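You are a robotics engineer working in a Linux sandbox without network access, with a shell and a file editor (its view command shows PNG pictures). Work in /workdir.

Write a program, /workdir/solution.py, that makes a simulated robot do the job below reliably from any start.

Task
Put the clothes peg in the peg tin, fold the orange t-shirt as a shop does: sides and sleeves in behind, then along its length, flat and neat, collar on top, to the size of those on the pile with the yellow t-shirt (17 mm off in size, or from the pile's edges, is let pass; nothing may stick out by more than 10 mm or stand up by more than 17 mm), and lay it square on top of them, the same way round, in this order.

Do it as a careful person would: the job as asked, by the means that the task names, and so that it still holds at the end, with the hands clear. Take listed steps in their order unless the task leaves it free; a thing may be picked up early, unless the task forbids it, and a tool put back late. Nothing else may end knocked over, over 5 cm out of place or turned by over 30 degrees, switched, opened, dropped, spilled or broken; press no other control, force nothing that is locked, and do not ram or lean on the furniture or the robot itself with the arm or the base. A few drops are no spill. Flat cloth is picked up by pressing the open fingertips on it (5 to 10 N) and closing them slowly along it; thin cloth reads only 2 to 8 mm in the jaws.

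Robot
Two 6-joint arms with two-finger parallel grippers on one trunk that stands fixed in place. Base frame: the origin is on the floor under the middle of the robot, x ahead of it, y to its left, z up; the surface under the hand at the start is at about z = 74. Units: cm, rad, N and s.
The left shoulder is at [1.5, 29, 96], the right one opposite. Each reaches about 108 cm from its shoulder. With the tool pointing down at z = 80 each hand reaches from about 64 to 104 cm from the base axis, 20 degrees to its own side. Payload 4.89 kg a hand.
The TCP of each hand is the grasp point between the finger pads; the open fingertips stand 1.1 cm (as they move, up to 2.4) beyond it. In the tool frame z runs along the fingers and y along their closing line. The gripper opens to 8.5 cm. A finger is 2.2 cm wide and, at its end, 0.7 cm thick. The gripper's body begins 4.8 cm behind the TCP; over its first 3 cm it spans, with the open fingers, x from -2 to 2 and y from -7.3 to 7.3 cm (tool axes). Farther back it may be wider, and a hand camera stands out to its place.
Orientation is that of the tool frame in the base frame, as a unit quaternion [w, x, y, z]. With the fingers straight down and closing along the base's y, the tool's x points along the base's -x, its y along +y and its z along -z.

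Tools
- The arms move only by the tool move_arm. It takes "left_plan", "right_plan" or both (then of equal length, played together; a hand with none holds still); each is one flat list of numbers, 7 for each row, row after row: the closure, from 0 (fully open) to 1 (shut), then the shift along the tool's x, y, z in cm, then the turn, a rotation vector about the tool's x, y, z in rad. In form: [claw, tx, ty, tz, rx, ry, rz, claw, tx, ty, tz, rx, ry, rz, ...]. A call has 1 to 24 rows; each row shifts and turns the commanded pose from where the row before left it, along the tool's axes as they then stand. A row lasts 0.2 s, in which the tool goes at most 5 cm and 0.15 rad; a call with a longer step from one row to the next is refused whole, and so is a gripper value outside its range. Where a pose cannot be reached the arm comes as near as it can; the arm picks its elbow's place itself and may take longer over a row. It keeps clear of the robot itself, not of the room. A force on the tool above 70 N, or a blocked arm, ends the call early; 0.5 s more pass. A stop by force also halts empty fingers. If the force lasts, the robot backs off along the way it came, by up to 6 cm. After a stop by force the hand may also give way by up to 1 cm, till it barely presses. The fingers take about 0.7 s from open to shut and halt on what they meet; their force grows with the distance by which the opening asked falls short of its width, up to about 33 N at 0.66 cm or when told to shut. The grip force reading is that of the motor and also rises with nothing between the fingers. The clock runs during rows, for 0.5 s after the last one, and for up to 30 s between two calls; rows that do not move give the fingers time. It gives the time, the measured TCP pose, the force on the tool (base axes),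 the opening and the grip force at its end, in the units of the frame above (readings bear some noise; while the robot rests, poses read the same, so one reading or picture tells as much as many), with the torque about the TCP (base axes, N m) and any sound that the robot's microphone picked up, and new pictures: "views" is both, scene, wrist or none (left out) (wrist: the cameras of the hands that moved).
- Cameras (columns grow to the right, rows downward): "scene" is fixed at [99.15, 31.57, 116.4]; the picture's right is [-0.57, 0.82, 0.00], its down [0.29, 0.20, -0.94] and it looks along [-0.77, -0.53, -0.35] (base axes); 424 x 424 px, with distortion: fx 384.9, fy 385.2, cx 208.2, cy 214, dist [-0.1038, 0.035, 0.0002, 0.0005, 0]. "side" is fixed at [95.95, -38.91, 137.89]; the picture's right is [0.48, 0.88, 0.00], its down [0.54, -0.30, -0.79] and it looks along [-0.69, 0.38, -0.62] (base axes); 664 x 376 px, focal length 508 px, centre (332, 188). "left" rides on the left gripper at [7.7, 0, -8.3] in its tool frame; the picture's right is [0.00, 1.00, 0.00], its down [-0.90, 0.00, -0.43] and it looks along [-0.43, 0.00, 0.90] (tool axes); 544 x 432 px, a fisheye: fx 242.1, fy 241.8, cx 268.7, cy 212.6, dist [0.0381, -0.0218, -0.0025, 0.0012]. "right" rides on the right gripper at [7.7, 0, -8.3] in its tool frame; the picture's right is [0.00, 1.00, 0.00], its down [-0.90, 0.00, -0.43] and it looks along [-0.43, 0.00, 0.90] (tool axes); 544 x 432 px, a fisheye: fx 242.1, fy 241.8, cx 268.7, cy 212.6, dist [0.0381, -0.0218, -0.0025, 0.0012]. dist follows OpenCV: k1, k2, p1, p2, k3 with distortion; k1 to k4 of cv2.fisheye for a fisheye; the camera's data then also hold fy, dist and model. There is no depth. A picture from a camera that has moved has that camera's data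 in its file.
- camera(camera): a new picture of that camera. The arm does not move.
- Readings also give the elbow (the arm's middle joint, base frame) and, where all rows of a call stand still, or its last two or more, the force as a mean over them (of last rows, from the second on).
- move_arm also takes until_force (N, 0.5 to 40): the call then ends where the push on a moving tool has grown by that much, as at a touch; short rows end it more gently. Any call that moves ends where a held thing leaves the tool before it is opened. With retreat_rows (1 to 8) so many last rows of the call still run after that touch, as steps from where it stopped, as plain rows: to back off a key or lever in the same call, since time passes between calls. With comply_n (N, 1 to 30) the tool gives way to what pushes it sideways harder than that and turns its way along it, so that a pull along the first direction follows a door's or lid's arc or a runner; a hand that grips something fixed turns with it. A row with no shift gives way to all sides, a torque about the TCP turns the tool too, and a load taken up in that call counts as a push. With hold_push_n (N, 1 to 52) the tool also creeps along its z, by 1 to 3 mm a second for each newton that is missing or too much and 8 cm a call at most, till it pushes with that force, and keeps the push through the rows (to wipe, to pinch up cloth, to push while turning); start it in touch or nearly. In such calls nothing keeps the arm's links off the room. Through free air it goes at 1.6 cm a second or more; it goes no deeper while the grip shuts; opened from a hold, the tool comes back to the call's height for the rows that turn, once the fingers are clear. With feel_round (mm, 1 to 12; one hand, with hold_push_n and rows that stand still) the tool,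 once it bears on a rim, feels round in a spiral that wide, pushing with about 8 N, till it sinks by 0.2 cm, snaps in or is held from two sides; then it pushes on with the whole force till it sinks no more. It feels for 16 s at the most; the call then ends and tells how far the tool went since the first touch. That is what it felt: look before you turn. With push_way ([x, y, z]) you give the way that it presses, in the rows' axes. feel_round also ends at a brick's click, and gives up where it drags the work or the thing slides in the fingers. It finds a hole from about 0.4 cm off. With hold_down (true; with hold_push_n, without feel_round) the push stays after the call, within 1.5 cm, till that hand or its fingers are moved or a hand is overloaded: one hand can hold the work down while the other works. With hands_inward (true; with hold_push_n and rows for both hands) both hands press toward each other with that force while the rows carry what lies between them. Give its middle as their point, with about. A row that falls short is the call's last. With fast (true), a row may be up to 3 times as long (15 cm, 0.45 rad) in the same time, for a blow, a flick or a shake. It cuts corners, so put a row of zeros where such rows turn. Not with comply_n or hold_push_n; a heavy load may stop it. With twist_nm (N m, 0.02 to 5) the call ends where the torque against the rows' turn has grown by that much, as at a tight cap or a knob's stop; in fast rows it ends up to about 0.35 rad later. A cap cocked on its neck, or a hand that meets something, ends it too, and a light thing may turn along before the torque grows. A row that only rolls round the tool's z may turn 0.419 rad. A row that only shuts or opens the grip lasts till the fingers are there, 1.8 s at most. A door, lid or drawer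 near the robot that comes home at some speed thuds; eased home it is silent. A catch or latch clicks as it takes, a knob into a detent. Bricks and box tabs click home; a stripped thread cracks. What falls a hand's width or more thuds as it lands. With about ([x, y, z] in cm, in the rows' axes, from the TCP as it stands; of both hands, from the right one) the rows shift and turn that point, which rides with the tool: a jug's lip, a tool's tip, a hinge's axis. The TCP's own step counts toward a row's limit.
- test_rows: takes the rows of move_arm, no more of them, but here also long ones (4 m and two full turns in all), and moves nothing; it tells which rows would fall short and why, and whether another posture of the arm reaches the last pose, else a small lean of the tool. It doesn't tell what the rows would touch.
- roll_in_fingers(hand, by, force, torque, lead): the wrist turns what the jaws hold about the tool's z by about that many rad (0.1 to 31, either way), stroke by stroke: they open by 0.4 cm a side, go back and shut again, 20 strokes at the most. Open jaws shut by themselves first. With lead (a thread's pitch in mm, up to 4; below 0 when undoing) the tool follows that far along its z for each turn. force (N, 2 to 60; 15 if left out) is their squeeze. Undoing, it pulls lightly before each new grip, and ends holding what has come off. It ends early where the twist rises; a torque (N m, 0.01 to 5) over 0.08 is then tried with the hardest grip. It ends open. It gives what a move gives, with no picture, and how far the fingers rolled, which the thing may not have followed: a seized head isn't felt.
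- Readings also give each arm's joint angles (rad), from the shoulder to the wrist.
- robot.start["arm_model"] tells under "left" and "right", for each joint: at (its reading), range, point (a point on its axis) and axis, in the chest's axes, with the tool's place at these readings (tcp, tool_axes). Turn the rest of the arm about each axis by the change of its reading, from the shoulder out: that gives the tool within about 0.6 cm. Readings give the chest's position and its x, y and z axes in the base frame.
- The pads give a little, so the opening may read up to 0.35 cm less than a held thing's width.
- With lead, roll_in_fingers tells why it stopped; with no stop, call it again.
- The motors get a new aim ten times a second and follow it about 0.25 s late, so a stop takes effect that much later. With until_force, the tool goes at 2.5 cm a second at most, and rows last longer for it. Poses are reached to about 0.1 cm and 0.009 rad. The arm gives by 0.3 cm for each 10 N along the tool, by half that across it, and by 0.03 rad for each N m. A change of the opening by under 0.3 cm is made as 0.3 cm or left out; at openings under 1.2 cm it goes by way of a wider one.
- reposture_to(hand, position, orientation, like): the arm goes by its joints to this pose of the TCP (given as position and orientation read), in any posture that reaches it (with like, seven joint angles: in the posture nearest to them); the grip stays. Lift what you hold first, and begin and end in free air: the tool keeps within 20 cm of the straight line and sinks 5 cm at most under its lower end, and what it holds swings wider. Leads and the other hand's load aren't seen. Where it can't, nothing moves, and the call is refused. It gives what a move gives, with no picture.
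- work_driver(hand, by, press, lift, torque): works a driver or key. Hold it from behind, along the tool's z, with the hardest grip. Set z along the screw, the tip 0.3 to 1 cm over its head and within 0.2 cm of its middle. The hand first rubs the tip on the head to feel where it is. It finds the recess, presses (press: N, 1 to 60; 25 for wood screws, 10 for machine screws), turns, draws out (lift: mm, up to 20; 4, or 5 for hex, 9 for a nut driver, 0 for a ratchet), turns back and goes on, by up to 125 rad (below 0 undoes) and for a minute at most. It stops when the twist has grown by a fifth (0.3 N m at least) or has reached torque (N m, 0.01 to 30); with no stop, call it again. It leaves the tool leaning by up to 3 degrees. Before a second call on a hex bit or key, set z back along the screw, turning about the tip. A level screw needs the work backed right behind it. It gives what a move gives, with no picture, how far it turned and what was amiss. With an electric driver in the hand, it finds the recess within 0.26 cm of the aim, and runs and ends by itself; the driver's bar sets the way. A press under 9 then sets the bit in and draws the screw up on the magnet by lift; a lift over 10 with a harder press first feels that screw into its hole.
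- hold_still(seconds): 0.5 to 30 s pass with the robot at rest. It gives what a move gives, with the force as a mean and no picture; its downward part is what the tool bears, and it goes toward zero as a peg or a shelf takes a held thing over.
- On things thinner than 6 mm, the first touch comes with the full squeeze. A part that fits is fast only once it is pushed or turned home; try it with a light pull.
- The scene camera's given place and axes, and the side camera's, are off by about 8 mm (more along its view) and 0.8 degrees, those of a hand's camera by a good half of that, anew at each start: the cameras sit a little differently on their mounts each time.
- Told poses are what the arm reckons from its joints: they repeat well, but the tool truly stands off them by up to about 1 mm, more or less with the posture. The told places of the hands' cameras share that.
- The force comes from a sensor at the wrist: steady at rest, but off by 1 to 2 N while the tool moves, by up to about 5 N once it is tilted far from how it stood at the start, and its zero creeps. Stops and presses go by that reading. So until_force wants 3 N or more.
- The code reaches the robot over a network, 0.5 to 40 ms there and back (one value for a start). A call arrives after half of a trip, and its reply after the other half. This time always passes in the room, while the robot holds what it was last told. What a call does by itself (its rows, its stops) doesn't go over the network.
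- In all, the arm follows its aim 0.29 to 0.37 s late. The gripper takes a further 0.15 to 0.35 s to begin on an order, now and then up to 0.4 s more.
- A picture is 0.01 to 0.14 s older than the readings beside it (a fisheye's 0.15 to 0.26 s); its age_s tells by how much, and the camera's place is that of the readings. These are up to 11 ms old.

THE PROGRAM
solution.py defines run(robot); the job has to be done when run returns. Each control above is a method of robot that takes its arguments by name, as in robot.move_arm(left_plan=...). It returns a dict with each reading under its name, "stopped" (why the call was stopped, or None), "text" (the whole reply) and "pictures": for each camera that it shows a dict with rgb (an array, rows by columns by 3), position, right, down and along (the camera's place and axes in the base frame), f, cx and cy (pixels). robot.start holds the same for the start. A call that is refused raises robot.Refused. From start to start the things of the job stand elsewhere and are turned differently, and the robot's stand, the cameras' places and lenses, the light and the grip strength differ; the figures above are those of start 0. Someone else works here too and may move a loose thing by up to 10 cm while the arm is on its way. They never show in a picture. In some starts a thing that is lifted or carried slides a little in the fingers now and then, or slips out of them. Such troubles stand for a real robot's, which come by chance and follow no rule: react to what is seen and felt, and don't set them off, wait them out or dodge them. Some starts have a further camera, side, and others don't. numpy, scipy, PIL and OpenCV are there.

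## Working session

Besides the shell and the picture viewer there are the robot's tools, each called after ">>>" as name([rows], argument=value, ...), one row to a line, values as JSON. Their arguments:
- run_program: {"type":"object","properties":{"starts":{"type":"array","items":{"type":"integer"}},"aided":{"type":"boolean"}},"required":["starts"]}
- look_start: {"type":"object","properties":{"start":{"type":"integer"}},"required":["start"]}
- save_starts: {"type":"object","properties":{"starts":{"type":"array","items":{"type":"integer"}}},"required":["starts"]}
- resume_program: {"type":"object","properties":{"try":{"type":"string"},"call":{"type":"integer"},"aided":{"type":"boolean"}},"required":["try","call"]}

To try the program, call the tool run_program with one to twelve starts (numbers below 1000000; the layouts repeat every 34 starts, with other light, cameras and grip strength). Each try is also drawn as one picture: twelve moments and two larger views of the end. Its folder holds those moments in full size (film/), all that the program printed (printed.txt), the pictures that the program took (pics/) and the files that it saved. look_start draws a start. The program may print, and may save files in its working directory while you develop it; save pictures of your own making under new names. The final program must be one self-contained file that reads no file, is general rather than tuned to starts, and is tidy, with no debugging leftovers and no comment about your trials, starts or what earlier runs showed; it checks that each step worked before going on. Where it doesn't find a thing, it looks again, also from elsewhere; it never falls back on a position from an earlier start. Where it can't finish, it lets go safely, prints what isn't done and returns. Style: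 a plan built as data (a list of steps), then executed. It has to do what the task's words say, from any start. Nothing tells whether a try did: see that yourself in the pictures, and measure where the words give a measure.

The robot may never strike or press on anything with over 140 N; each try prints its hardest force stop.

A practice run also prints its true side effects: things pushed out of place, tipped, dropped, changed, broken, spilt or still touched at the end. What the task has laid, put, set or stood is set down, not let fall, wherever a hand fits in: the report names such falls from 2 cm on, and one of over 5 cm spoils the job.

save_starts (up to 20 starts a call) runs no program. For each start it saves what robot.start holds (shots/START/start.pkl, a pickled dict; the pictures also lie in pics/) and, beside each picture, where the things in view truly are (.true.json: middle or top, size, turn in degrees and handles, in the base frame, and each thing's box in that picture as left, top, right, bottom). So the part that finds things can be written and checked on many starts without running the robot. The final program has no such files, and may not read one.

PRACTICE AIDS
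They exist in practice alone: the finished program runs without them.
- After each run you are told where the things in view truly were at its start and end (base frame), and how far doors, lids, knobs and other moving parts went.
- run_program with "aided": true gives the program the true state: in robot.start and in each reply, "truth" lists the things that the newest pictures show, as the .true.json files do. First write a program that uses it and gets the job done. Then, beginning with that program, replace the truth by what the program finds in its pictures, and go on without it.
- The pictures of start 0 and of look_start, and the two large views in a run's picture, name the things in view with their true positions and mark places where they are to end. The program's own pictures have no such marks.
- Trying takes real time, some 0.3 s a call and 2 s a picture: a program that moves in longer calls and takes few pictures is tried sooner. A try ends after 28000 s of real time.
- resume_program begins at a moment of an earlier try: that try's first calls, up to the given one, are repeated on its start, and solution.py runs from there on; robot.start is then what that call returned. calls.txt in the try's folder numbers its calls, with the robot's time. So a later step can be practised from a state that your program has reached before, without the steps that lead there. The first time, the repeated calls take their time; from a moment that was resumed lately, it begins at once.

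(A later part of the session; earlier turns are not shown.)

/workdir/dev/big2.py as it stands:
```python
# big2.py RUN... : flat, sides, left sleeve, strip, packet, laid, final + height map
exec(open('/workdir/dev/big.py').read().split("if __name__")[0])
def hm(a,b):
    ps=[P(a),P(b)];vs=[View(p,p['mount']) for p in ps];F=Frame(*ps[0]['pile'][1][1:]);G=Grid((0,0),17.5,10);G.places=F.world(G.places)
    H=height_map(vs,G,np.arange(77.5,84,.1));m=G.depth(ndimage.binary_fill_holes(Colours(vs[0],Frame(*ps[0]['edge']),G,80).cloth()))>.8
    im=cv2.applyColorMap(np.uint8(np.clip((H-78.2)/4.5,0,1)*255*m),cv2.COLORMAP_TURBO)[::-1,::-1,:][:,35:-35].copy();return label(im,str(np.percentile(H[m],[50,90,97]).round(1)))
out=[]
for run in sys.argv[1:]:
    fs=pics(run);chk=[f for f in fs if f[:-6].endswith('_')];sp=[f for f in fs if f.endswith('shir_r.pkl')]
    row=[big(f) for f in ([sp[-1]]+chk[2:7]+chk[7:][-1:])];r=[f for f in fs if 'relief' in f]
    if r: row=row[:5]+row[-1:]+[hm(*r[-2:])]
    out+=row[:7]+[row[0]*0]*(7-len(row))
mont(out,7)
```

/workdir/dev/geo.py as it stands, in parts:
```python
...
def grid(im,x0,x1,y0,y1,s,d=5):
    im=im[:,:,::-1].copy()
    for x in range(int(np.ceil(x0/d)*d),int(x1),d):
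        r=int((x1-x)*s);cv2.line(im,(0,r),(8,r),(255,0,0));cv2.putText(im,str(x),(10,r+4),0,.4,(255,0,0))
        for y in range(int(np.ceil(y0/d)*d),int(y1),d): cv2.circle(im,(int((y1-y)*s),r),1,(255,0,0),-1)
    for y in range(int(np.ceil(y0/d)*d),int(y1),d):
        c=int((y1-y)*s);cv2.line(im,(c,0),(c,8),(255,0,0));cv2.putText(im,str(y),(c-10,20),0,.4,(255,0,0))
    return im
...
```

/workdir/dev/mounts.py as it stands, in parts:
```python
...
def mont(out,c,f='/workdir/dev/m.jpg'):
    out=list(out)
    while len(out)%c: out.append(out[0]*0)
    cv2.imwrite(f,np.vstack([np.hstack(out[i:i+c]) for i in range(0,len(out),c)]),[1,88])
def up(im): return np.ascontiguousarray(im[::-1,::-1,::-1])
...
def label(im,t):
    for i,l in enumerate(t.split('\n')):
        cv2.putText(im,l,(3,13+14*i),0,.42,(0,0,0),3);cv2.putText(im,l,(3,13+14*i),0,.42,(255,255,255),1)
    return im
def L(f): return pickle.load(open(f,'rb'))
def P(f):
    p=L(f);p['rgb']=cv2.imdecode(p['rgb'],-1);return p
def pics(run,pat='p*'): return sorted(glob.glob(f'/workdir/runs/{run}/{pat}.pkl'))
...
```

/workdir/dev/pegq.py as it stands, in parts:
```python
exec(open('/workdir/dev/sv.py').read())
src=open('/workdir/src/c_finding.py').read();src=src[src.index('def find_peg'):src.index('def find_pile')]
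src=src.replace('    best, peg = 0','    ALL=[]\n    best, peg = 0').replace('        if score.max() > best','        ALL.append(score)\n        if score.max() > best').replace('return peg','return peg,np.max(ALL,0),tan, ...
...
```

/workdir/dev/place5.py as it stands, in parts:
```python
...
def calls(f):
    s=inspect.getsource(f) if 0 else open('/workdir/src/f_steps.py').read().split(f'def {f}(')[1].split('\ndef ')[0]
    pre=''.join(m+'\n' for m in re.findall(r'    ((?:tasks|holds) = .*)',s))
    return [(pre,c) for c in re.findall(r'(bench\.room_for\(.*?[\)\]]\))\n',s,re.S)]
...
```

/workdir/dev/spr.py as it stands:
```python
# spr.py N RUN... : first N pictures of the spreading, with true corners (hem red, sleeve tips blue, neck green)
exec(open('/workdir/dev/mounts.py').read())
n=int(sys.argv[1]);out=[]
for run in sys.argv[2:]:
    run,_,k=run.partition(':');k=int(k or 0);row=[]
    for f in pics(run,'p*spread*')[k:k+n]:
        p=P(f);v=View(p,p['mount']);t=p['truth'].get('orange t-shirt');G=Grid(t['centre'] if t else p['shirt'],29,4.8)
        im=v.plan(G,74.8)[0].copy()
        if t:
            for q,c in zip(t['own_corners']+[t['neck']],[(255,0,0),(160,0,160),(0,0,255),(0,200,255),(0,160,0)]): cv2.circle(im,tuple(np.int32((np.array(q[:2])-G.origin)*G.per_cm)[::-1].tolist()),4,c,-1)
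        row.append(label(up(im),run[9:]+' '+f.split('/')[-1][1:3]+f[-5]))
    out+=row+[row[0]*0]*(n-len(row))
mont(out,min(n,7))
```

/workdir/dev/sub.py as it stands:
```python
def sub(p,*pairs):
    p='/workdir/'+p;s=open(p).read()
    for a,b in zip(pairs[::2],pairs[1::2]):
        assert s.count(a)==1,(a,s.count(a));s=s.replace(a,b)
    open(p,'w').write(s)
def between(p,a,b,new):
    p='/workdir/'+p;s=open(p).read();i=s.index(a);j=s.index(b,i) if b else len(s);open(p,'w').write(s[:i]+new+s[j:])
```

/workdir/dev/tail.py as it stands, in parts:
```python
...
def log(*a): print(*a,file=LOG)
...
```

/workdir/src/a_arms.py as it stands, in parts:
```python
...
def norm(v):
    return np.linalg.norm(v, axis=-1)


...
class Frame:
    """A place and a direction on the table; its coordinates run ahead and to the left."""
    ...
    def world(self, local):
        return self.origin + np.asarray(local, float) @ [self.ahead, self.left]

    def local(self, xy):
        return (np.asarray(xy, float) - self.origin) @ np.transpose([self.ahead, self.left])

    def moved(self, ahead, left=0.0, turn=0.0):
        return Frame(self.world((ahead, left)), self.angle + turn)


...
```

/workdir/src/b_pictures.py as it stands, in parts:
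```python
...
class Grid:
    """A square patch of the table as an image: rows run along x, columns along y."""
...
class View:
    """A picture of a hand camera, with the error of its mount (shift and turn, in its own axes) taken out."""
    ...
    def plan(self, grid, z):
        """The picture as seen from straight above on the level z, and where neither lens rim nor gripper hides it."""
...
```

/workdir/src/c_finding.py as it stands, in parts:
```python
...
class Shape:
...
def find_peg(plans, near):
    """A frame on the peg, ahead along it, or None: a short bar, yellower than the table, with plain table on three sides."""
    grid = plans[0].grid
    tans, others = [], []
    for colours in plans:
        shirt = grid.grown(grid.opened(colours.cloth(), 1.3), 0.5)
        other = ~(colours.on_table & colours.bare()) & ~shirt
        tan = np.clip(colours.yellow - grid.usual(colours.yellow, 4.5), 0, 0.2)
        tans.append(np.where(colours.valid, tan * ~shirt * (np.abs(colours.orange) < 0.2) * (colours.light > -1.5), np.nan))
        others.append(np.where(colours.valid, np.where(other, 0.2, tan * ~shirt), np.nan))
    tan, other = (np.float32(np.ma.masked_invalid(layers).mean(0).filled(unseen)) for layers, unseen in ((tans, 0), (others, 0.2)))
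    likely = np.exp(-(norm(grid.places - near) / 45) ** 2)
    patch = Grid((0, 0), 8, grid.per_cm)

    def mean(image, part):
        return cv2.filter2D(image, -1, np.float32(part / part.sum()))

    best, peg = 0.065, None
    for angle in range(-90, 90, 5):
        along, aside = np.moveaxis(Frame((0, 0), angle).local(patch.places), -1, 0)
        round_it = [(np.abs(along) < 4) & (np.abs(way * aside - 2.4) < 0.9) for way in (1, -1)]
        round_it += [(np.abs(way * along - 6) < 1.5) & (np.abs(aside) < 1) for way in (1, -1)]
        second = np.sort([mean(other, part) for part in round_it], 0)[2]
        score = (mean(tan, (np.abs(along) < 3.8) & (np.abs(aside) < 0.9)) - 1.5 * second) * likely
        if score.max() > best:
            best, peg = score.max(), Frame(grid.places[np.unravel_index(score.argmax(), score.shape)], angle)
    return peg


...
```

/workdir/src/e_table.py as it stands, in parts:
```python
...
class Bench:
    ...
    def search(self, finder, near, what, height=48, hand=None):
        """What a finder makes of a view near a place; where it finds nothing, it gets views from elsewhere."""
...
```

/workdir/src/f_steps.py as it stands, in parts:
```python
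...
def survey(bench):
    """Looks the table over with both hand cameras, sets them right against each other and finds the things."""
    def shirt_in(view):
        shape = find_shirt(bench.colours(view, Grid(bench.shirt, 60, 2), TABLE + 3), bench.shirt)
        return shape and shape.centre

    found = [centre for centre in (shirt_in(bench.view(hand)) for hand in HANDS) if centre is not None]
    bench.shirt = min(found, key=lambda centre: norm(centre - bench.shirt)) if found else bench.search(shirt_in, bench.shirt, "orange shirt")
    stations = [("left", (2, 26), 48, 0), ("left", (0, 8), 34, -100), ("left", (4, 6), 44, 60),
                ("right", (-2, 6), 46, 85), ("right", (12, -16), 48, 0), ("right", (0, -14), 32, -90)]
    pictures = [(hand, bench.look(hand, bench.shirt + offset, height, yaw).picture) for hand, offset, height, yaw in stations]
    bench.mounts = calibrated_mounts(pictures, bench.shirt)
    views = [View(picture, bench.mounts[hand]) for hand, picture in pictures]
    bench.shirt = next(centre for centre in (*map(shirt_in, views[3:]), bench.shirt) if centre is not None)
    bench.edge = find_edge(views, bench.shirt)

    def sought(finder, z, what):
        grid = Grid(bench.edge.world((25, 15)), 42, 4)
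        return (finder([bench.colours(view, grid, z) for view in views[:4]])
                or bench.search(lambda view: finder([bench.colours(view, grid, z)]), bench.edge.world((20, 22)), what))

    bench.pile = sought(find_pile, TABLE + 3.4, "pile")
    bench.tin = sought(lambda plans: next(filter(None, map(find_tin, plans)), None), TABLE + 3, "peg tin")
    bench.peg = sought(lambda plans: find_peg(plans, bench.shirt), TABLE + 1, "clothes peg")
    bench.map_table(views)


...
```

```bash
cd /workdir; cat /tmp/bash_jobs.1000/8f71183e749a/stdout | cut -c5- | paste - - ; cp dev/m.jpg dev/m1.jpg; grep -h HANG runs/050*/log.txt; cat > dev/dragq.py <<'E'
exec(open('/workdir/dev/mounts.py').read());import re
rows={}
for d in sorted(glob.glob(f'/workdir/runs/{sys.argv[1]}_*')):
    run=d.split('/')[-1];s=open(d+'/log.txt').read();m=re.search(r'LINE (.*)',s)
    if not m: continue
    x,y,a=map(float,m[1].split());F=Frame((x,y),a)
    for n,f in enumerate(pics(run,'p*drag*_l')):
        p=P(f);v=View(p,p['mount']);G=Grid((0,0),19,5.5);G.places=F.moved(10,0,90).world(G.places);im=v.plan(G,74.8)[0].copy();t=p['truth']['orange t-shirt'];G=Grid((0,0),19,5.5)
        for q,c in zip(t['own_corners']+[t['neck']],[(255,0,0),(160,0,160),(0,0,255),(0,200,255),(0,160,0)]): cv2.circle(im,tuple(np.int32((F.moved(10,0,90).local(q[:2])-G.origin)*G.per_cm)[::-1].tolist()),3,c,-1)
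        k=f.split('drag')[1][:-6];rows.setdefault(k,[]).append(label(up(im)[20:-20],f'{k} {run[9:]} #{n}'))
c=max(map(len,rows.values()));mont(sum((r+[r[0]*0]*(c-len(r)) for k,r in sorted(rows.items())),[]),c)
E
python3 dev/dragq.py 050
```

```text
start241 survey 0.104/0.058  0.128/0.045  0.143/0.052	start246 survey 0.084/0.066  0.127/0.054  0.123/0.043
start257 survey 0.091/0.062  0.138/0.058  0.134/0.038	start264 survey 0.110/0.051  0.148/0.077  0.135/0.072
start268 survey 0.067/0.064  0.108/0.075  0.098/0.075	start271 survey 0.116/0.049  0.132/0.043  0.099/0.075
start280 survey 0.098/0.055  0.143/0.042  0.130/0.042	start286 survey 0.085/0.051  0.124/0.074  0.129/0.044
start288 survey 0.114/0.060  0.118/0.055  0.125/0.053	start293 survey 0.089/0.050  0.112/0.125  0.080/0.063
start302 survey 0.082/0.060  0.109/0.045  0.118/0.064	start304 survey 0.094/0.059  0.126/0.068  0.131/0.056
start315 survey 0.108/0.048  0.134/0.056  0.128/0.057	start317 survey 0.094/0.047  0.122/0.036  0.137/0.023
start322 survey 0.118/0.054  0.117/0.044  0.122/0.046	start325 survey 0.101/0.059  0.141/0.049  0.145/0.037
start327 survey 0.086/0.055  0.121/0.055  0.114/0.047	start335 survey 0.090/0.046  0.130/0.044  0.142/0.058
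start340 survey 0.112/0.048  0.120/0.048  0.121/0.047	start342 survey 0.111/0.052  0.128/0.039  0.132/0.035
start345 survey 0.096/0.050  0.126/0.045  0.135/0.047	start346 survey 0.113/0.056  0.141/0.059  0.132/0.065
start347 survey 0.099/0.058  0.123/0.055  0.127/0.050	start352 survey 0.118/0.052  0.141/0.060  0.145/0.046
start355 survey 0.083/0.060  0.144/0.081  0.116/0.048	start360 survey 0.106/0.063  0.138/0.043  0.144/0.053
start361 survey 0.084/0.047  0.090/0.093  0.077/0.044	start365 survey 0.123/0.073  0.141/0.045  0.139/0.059
start368 survey 0.107/0.060  0.134/0.048  0.124/0.046	start369 survey 0.094/0.044  0.131/0.045  0.140/0.049
start389 survey 0.085/0.050	start394 survey 0.101/0.061
start399 survey 0.117/0.050	start405 survey 0.085/0.049
start428 survey 0.101/0.058	start439 survey 0.098/0.037
start455 survey 0.113/0.052  0.138/0.049  0.139/0.033	start457 survey 0.086/0.058  0.133/0.074  0.129/0.060
start459 survey 0.121/0.061  0.123/0.057  0.118/0.045	start460 survey 0.094/0.049  0.116/0.046  0.137/0.041
start462 survey 0.080/0.044  0.132/0.044  0.136/0.048	start463 survey 0.094/0.051  0.120/0.089  0.136/0.055
start464 survey 0.091/0.052  0.125/0.048  0.118/0.051	start465 survey 0.063/0.050  0.118/0.049  0.117/0.078
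start466 survey 0.105/0.046  0.128/0.046  0.138/0.057	start467 survey 0.118/0.063  0.145/0.053  0.126/0.042
start469 survey 0.102/0.040  0.122/0.048  0.133/0.043	start473 survey 0.100/0.040  0.149/0.057  0.144/0.054
HANG D [[17.4, -6.1, 5.9], [10.4, 9.2, 22.2], [14.4, -0.0, 51.5], [10.1, 4.3, 7.0]]
HANG C [[8.4, 0.9, 4.8], [17.4, -0.3, 19.7], [14.6, -0.0, 50.9], [13.4, 6.1, 7.0]]
HANG B [[4.2, -4.1, 6.3], [20.0, -1.9, 22.1], [12.4, -0.2, 50.6], [11.5, 7.2, 7.4]]
HANG E [[10.4, -5.6, 5.0], [16.5, 8.2, 20.9], [12.2, -0.1, 50.9], [9.8, 5.1, 6.6]]
HANG B [[4.8, -3.0, 4.8], [20.1, -2.9, 21.1], [12.0, 0.1, 50.8], [10.4, 6.0, 6.8]]
HANG C [[10.2, -6.7, 5.4], [21.4, 6.5, 21.7], [14.3, 0.0, 50.7], [8.9, 7.3, 7.1]]
HANG E [[14.6, -8.5, 5.4], [16.0, 9.6, 21.4], [12.1, -0.1, 51.2], [8.5, 3.5, 6.5]]
HANG D [[8.0, 0.1, 4.7], [18.5, 2.5, 20.0], [14.4, -0.1, 51.0], [13.7, 3.9, 6.7]]
```

View /workdir/dev/m.jpg

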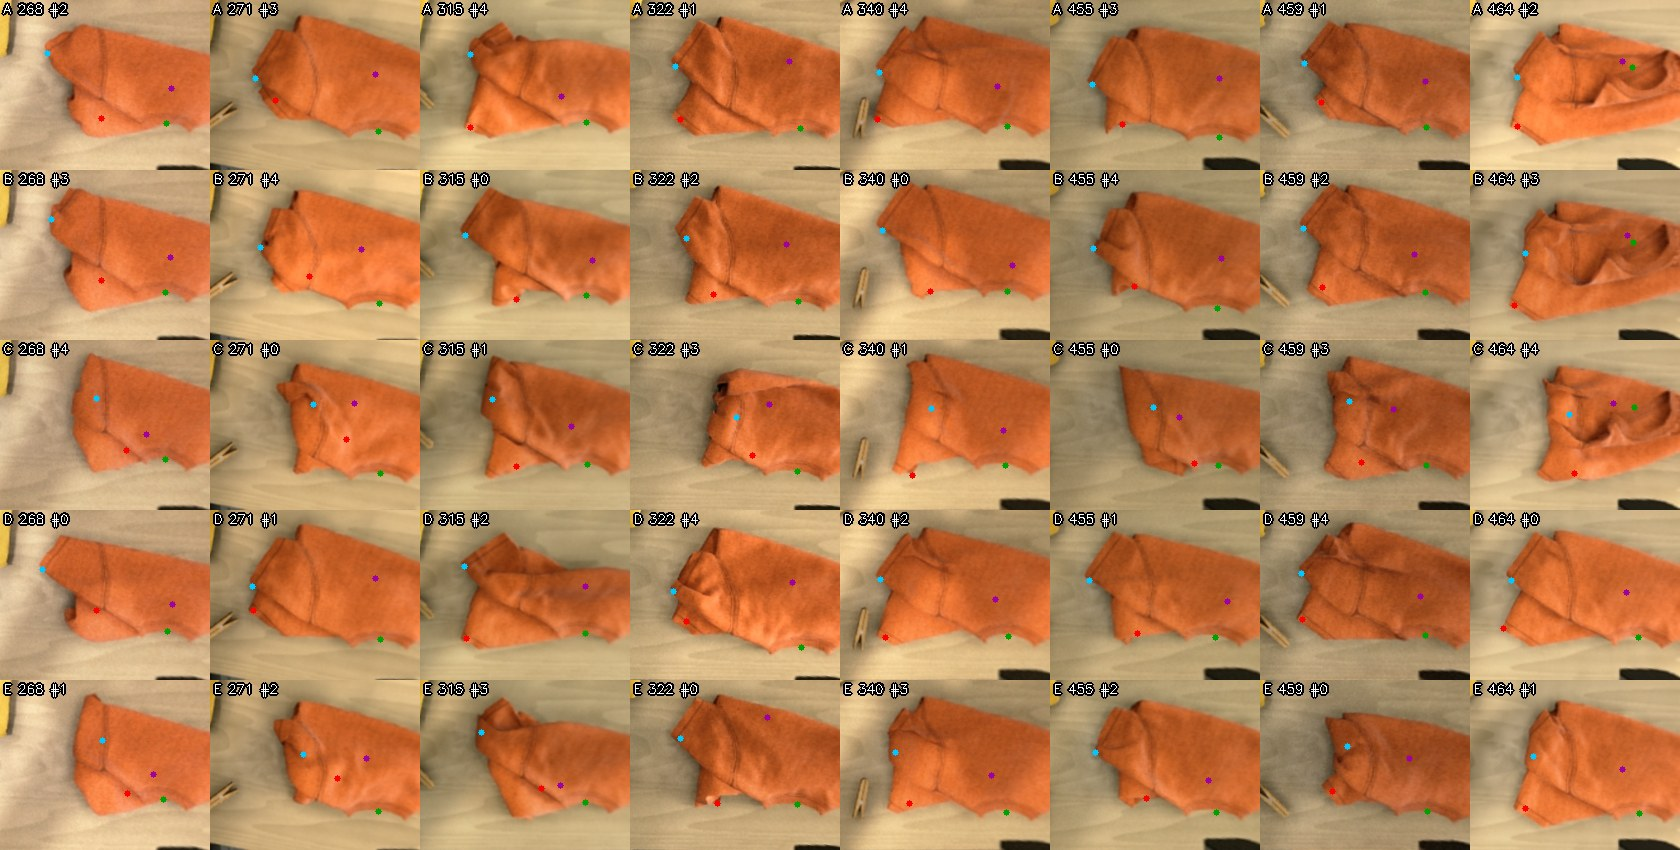

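View /workdir/dev/m1.jpg

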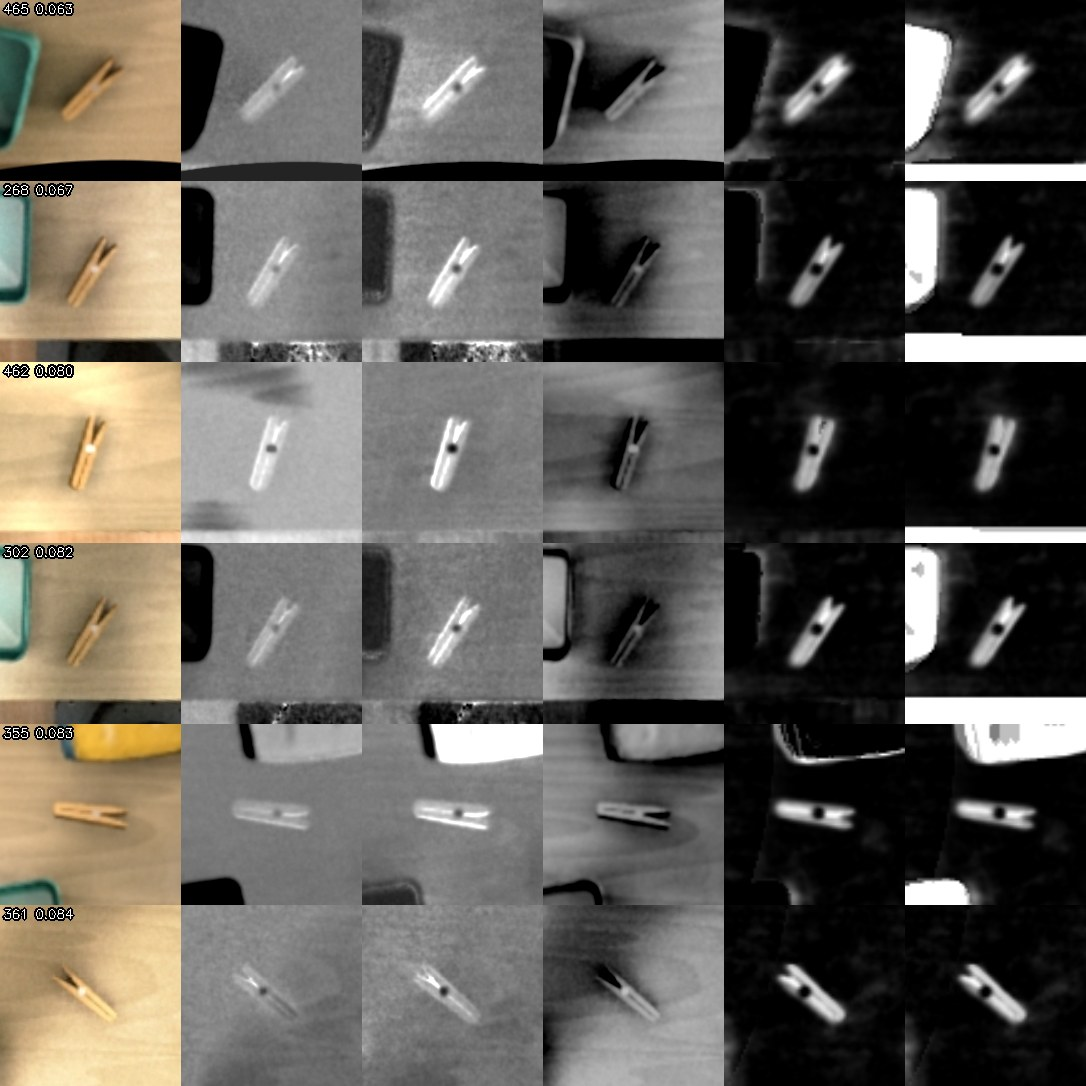

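```bash
cd /workdir; python3 - <<'E'
exec(open('dev/sub.py').read())
sub('src/c_finding.py','np.exp(-(norm(grid.places - near) / 45) ** 2)','np.exp(-(norm(grid.places - near) / 30) ** 2)',
'    best, peg = 0.065, None','    best, peg = 0.0, None',
'''        score = (mean(tan, (np.abs(along) < 3.8) & (np.abs(aside) < 0.9)) - 1.5 * second) * likely
''','''        contrast = mean(tan, (np.abs(along) < 3.8) & (np.abs(aside) < 0.9)) - 1.5 * second
        score = contrast * likely * (contrast > 0.07)
''')
sub('src/f_steps.py','find_peg(plans, bench.shirt)','find_peg(plans, (bench.shirt + bench.tin.origin) / 2)')
E
sed -i 's/chk\[2:7\]/chk[1:7]/;s/row=row\[:5\]+row\[-1:\]/row=row[:6]+row[-1:]/;s/row\[:7\]+\[row\[0\]\*0\]\*(7-len(row))/row[:8]+[row[0]*0]*(8-len(row))/;s/mont(out,7)/mont(out,8)/' dev/big2.py; sed -i "s/chk=\[f for f in fs if f\[:-6\].endswith('_')\];sp=\[f for f in fs if f.endswith('shir_r.pkl')\]/sp=[f for f in fs if f.endswith('shir_r.pkl')];chk=[f for f in fs if f[:-6].endswith('_') and f>sp[-1]]/;s/chk\[1:7\]+chk\[7:\]\[-1:\]/chk[:6]+chk[6:][-1:]/" dev/big2.py; python3 dev/big2.py 050_start457 050_start304 050_start462 050_start473; cp dev/m.jpg dev/m1.jpg; python3 dev/spr.py 7 050_start473 050_start473:7 050_start462 050_start304; sed -n '/== 7/,$p' runs/050_start462/log.txt | cut -c1-230 | head -50
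```

```text
== 7 fold the shirt along its length
[127] 241.7s fold_length
   see_shirt -> S([83.9, -35.7],639)
   straightened -> F([70.4, -52.9],52.0)
   half_widths -> [[7.0, 6.4]]
  [127] 241.7s pinch {l:B([92.2, -17.6],out52) r:B([99.2, -23.6],out52)} 3.20 0.30
     easiest_axes -> {l:yaw-38,lean40 r:yaw142,lean20}
TXT 130 stopped in row 5 (left hand): the force on the tool changed [1.1, 0.5, -0.8][-0.1, -1.2, -1.4][92.64, -15.93, 79.41][100.06, -22.4, 79.2]
    [147] 269.1s let_go {l:(0 0)}
TXT 149 left hand out of reach, approached as far as the arm can: row 4 (row 4: the arm would meet the other arm; short by 2.1 cm and 0.017 rad)
         l:z81.1 w2.6 r:z74.9 w0.16 T[[97.0,-20.3,77.0],[96.4,-20.0,75.1],[73.7,-40.7,76.0],[83.5,-45.8,76.0]] n[70.4,-51.0,74.2] top77.7 o0.45
TXT 150 left hand out of reach, approached as far as the arm can: row 1 (row 1: the arm would meet the other arm; short by 1.7 cm and 0.0 rad)
TXT 153 stopped in row 5 (left hand): the force on the tool changed [0.2, -0.1, -0.8][-0.5, -0.8, -0.4][92.62, -15.81, 79.41][99.17, -23.53, 77.27]
    [162] 288.4s let_go {l:[0.92, 1.18] r:[0.92, 1.18]}
         l:z83.3 w2.6 r:z81.9 w2.56 T[[97.0,-20.3,77.0],[96.4,-20.1,75.2],[73.7,-40.7,76.0],[83.5,-45.8,76.0]] n[70.4,-51.0,74.2] top77.7 o0.45
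     TROUBLE in pinch the fingers did not get the cloth
   TROUBLE in fold_length the fingers did not get the cloth
== 7 fold the shirt along its length
[164] 291.5s fold_length
   pic p24_fold_length_r
   see_shirt -> S([84.0, -35.8],638)
   straightened -> F([70.5, -53.0],52.0)
   half_widths -> [[7.0, 5.9]]
  [167] 297.7s pinch {l:B([92.2, -17.8],out52) r:B([99.2, -23.7],out52)} 3.20 0.30
     easiest_axes -> {l:yaw-38,lean40 r:yaw142,lean20}
       l:z74.5 w0.2 r:z74.5 w0.2 T[[96.9,-20.0,76.6],[96.6,-20.2,75.2],[73.7,-40.6,76.0],[83.6,-45.7,76.0]] n[70.5,-51.1,74.2] top77.5 o0.44
   TROUBLE in fold_length the left hand does not reach [ 70. -46.  81.]
[174] 311.0s set_down
  [174] 311.0s let_go {l:(0 0)} 4.20
TXT 176 left hand out of reach, approached as far as the arm can: row 4 (row 4: the arm would meet the other arm; short by 1.0 cm and 0.0 rad)
       l:z80.2 w4.2 r:z74.5 w0.2 T[[96.6,-20.0,76.2],[96.5,-20.3,75.2],[73.7,-40.6,76.0],[83.6,-45.7,76.0]] n[70.5,-51.1,74.2] top77.5 o0.45
TXT 180 stopped in row 2 (right hand): the force on the tool changed[-0.1, -0.3, -0.5][0.8, -0.2, 1.4][62.08, 16.12, 106.21][80.97, -38.11, 78.63]
  [180] 326.1s let_go {r:(0 0)} 4.20
       l:z103.8 w4.2 r:z83.1 w4.2 T[[83.9,-33.0,76.1],[78.6,-40.8,79.7],[70.1,-32.7,74.6],[85.5,-45.7,74.1]] n[76.8,-41.0,74.2] top81.1 o0.21
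[182] 329.0s put_pile_back
   pile_is_home -> True
 pile_is_home -> True
1798447465.1710408
```

View /workdir/dev/m1.jpg

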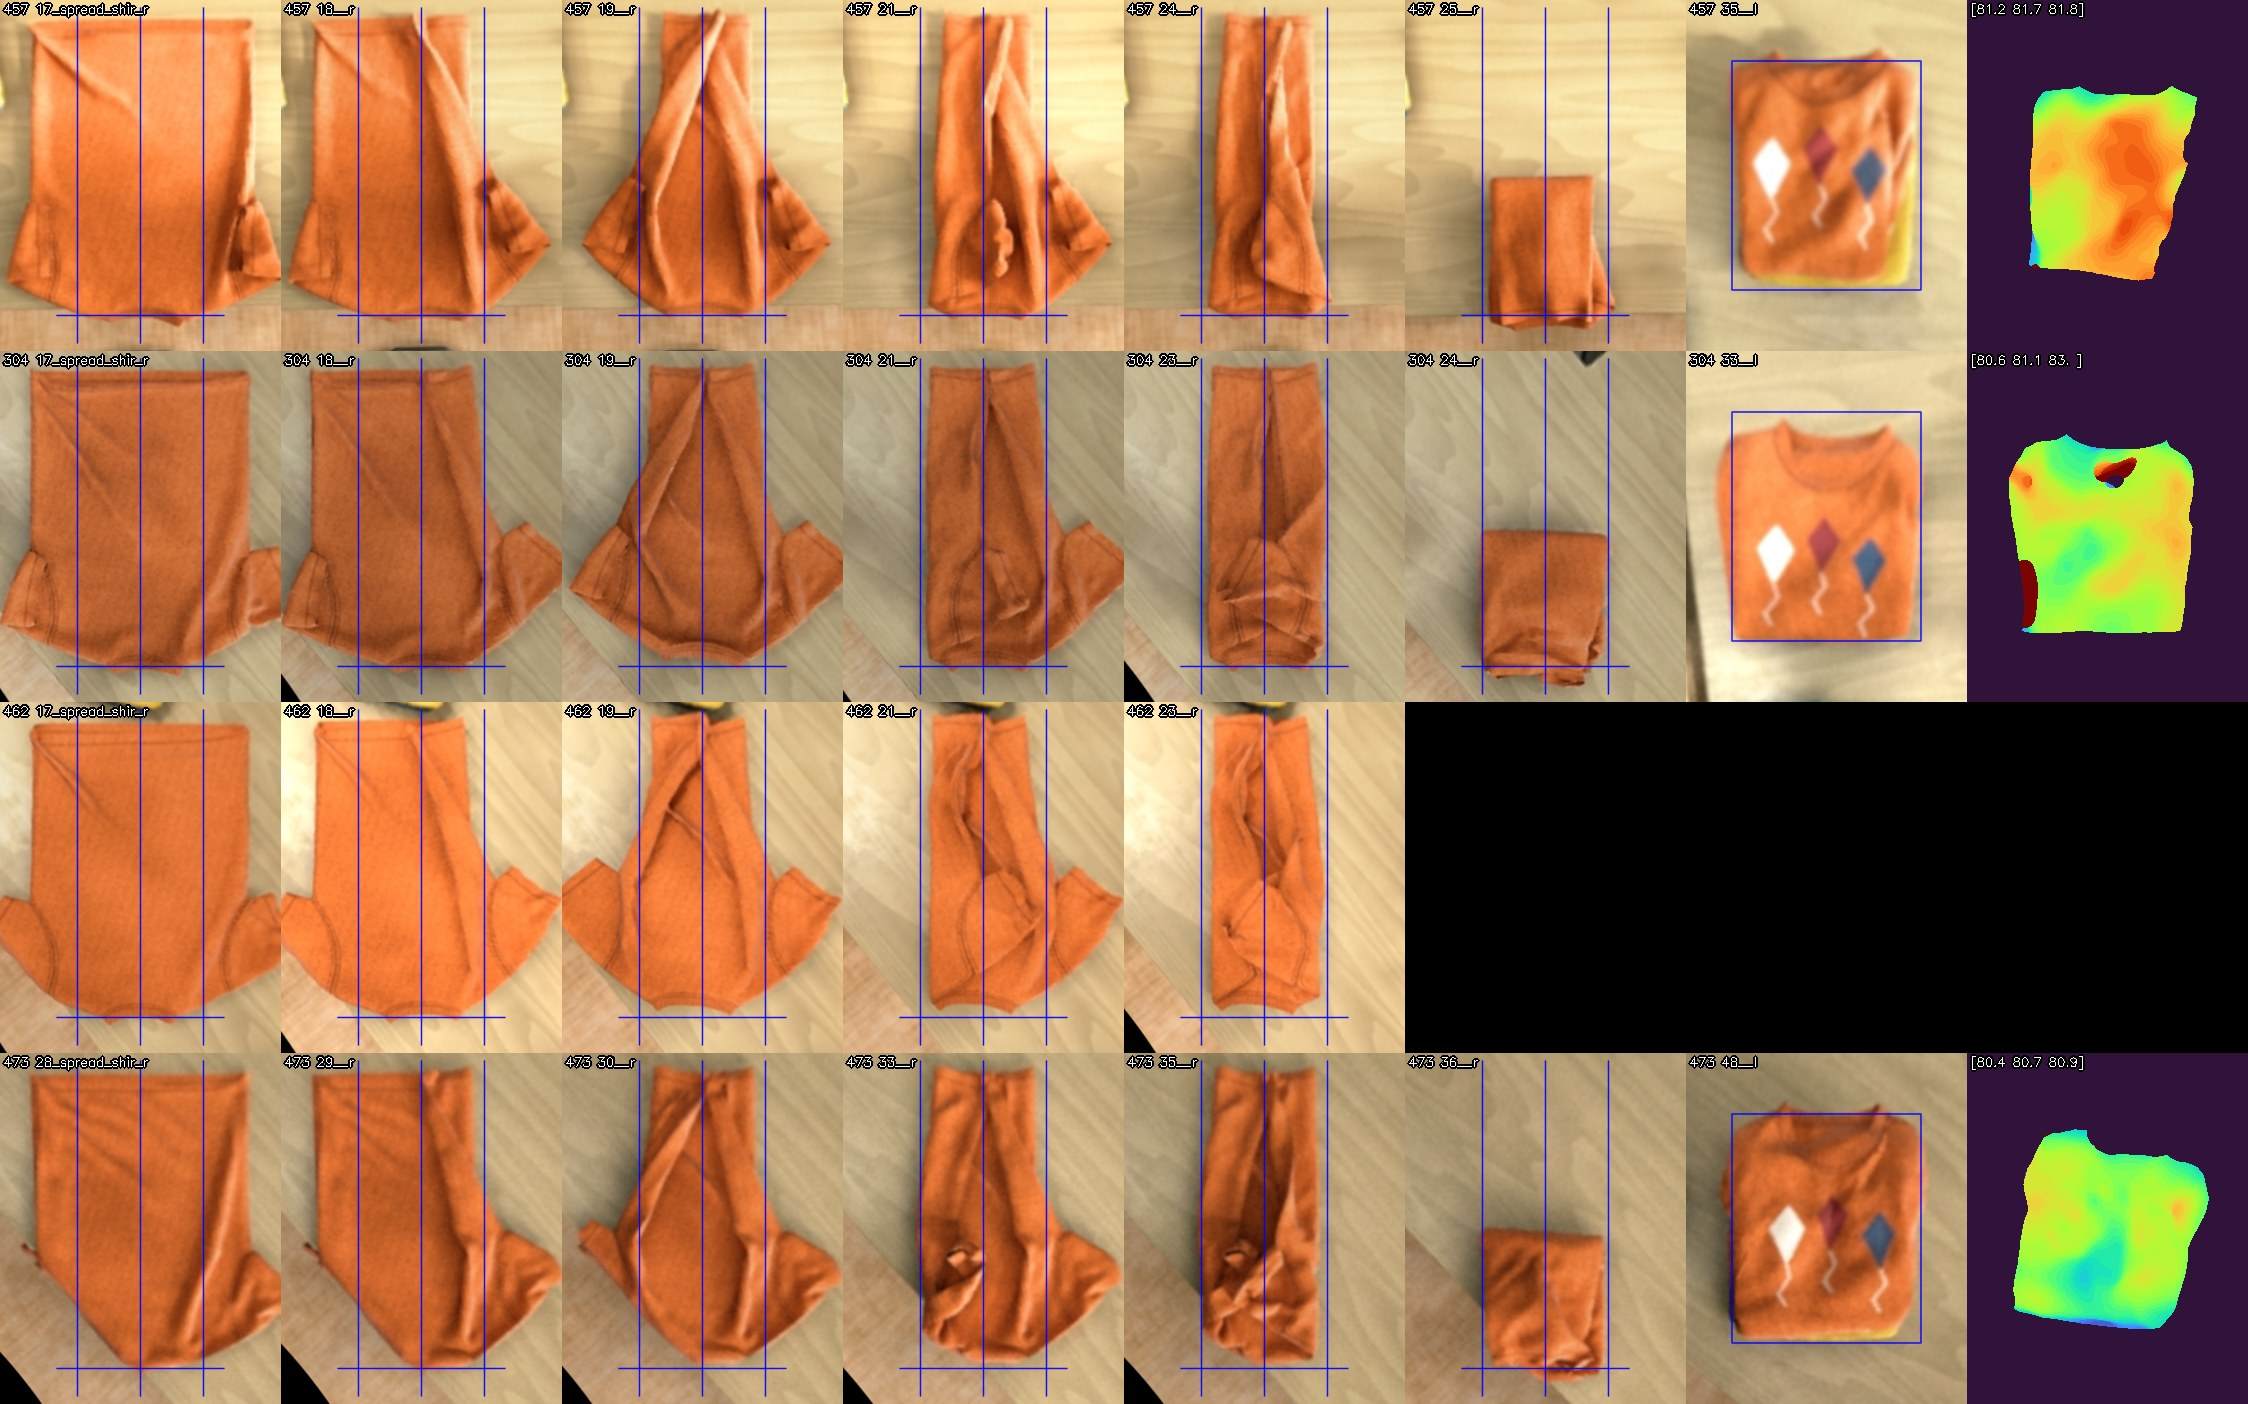

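View /workdir/dev/m.jpg

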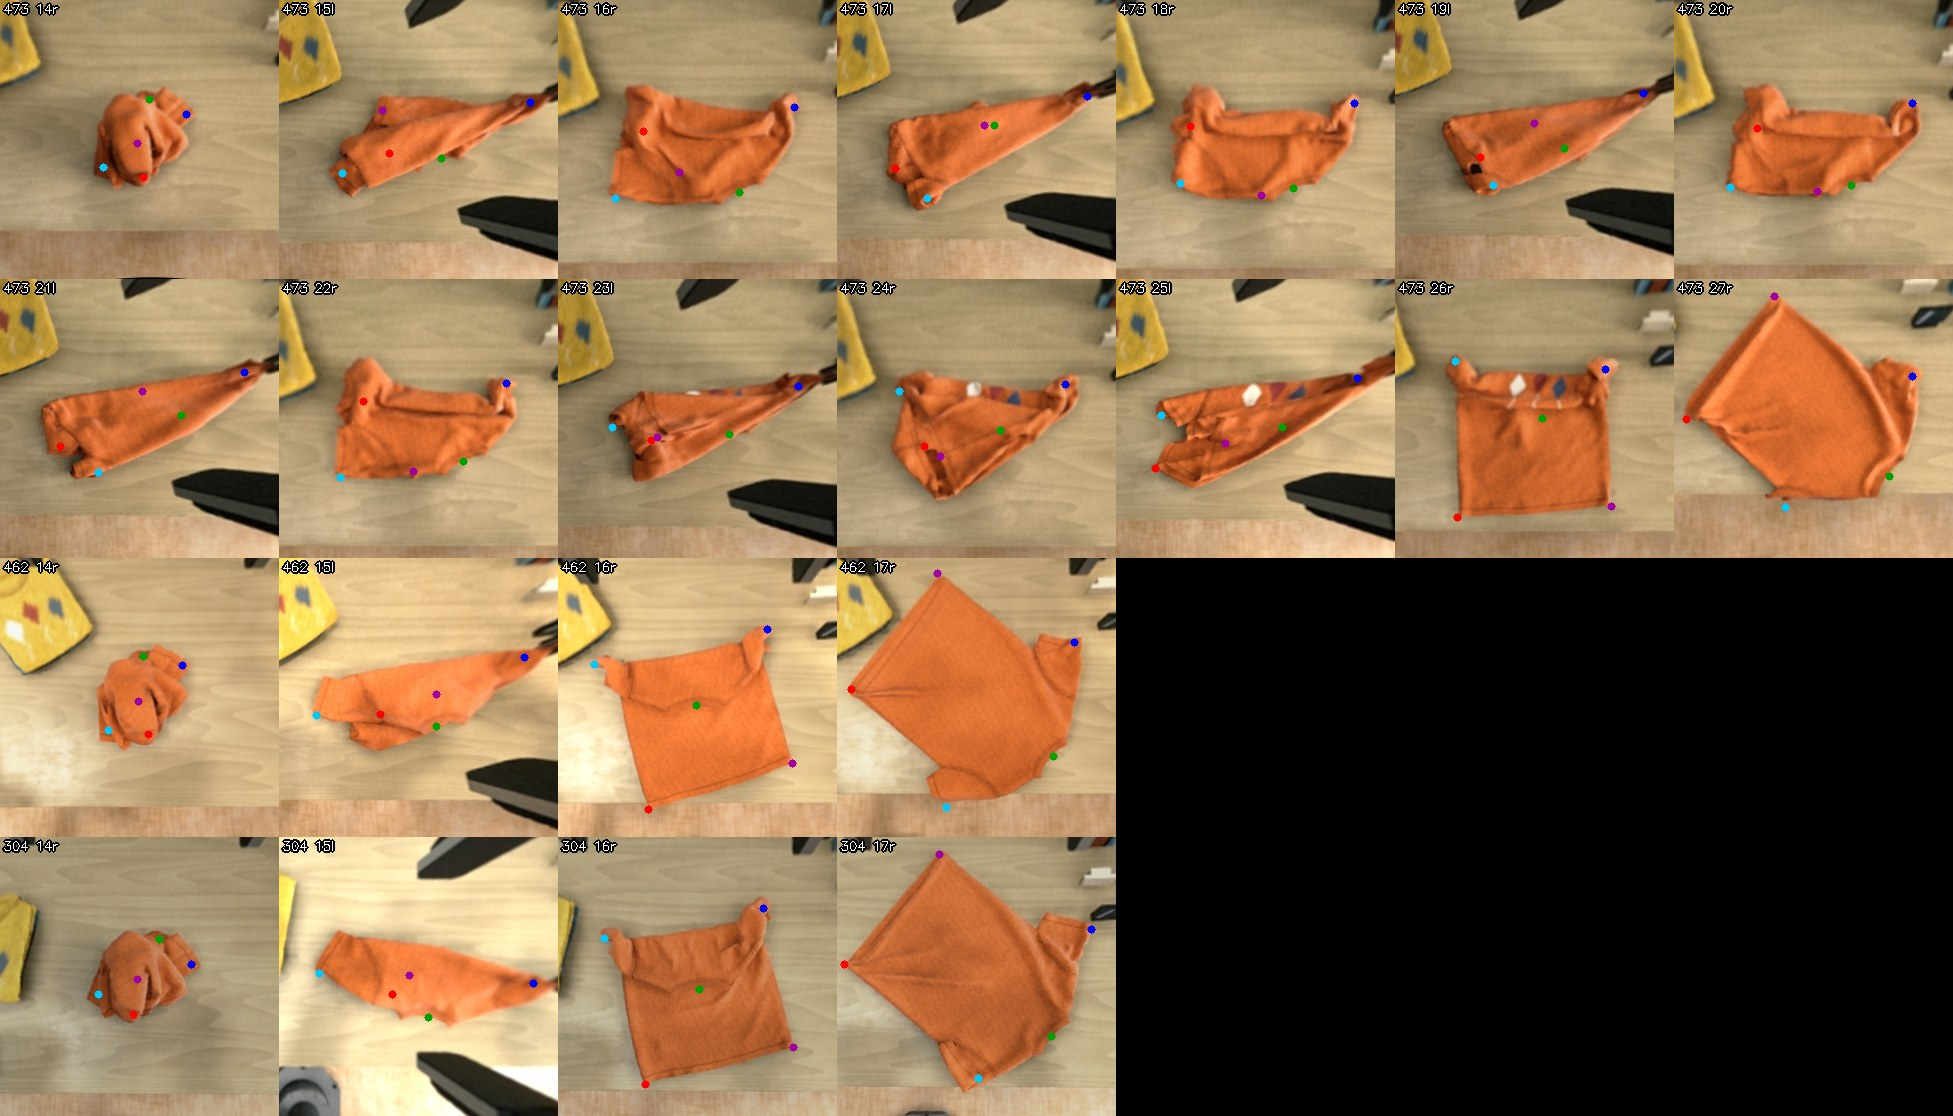

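```bash
cd /workdir; cat > dev/t.py <<'E'
exec(open('/workdir/dev/mounts.py').read());import re
for d in sorted(glob.glob('/workdir/runs/04[69]_*')+glob.glob('/workdir/runs/050_*')):
    run=d.split('/')[-1];s=open(d+'/log.txt').read();m=re.search(r'MEASURE (.*?)\|',s);pl=re.search(r'find_pile -> P\(F\(.*?\),(\[.*?\])',s)
    if not m: continue
    T=L(pics(run)[-1])['truth'];o=T['orange t-shirt'];y=T.get('folded yellow t-shirt')
    print(run[4:],m[1],pl[1],o.get('size'),o['top_z'],y and y.get('size'))
print(o,y,sep='\n')
E
python3 dev/t.py
```

```text
start342 x -12.1..10.4 y -8.4..9.9 size 22.5x18.3  [21.9, 18.1, 77.3] None 82.3 [18.9, 22.9, 2.1]
start345 x -11.1..11.9 y -9.1..9.8 size 23.0x18.9  [21.5, 18.0, 77.9] None 81.5 [18.9, 22.9, 2.1]
start346 x -12.0..10.5 y -10.5..8.8 size 22.5x19.4  [21.7, 17.9, 77.5] None 81.7 [18.9, 22.9, 2.1]
start347 x -10.9..11.7 y -9.0..9.3 size 22.6x18.3  [21.7, 17.7, 77.6] None 81.7 [18.9, 22.9, 2.1]
start352 x -12.0..12.0 y -9.1..10.2 size 24.0x19.2  [21.7, 17.4, 78.0] None 81.7 [18.9, 22.9, 2.1]
start355 x -11.1..10.7 y -8.2..10.8 size 21.8x19.0  [21.6, 17.3, 78.1] None 82.3 [18.9, 22.9, 2.1]
start368 x -11.5..11.0 y -10.4..9.1 size 22.4x19.5  [21.7, 17.5, 77.5] None 81.7 [18.9, 22.9, 2.1]
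start369 x -11.2..12.3 y -9.2..10.4 size 23.5x19.5  [21.5, 17.4, 77.3] None 82.1 [18.9, 22.9, 2.1]
start455 x -11.4..10.3 y -9.7..9.4 size 21.7x19.1  [21.6, 17.5, 77.9] None 81.9 [18.9, 22.9, 2.1]
start457 x -10.4..10.9 y -11.4..10.3 size 21.3x21.7  [21.8, 16.6, 78.2] None 82.0 [18.9, 22.9, 2.1]
start460 x -10.3..11.2 y -9.2..8.6 size 21.5x17.7  [21.7, 17.8, 77.9] None 81.9 [18.9, 22.9, 2.1]
start463 x -11.5..10.8 y -9.9..9.6 size 22.4x19.5  [21.9, 18.1, 77.9] None 81.4 [18.9, 22.9, 2.1]
start464 x -11.3..11.1 y -8.6..9.3 size 22.4x17.9  [21.7, 17.8, 77.9] None 81.8 [18.9, 22.9, 2.1]
start465 x -11.6..11.9 y -9.1..10.8 size 23.4x19.9  [21.4, 17.8, 77.9] None 81.7 [18.9, 22.9, 2.1]
start466 x -11.3..11.8 y -9.5..9.4 size 23.0x18.9  [21.6, 17.9, 77.9] None 81.3 [18.9, 22.9, 2.1]
start467 x -12.0..11.7 y -9.3..9.9 size 23.8x19.2  [21.8, 17.9, 77.5] None 81.7 [18.9, 22.9, 2.1]
start469 x -10.2..12.2 y -9.5..9.1 size 22.4x18.7  [21.6, 17.7, 77.9] None 81.9 [18.9, 22.9, 2.1]
start304 x -11.6..10.7 y -9.6..11.1 size 22.3x20.7  [21.3, 17.9, 77.9] None 81.3 [18.9, 22.9, 2.1]
start457 x -11.2..10.6 y -10.2..8.5 size 21.8x18.8  [21.8, 16.6, 78.2] None 81.8 [18.9, 22.9, 2.1]
start473 x -10.7..11.8 y -11.4..10.4 size 22.5x21.8  [21.5, 17.3, 77.9] None 81.6 [18.9, 22.9, 2.1]
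{'name': 'orange t-shirt', 'centre': [103.7, 11.7, 79.4], 'corners': [[90.3, 14.8, 79.7], [98.6, 0.3, 79.2], [117.2, 7.5, 77.1], [107.8, 23.9, 78.2]], 'top_z': 81.6, 'own_corners': [[108.2, 18.6, 79.0], [113.7, 11.6, 78.4], [110.3, 14.4, 79.0], [103.9, 13.4, 79.5]], 'lies_open': 0.29, 'neck': [114.1, 15.8, 76.0]}
{'name': 'folded yellow t-shirt', 'centre': [101.9, 10.6, 77.1], 'size': [18.9, 22.9, 2.1], 'yaw': -65.0, 'tilt': 0, 'foot_top_z': [76.1, 78.2]}
```

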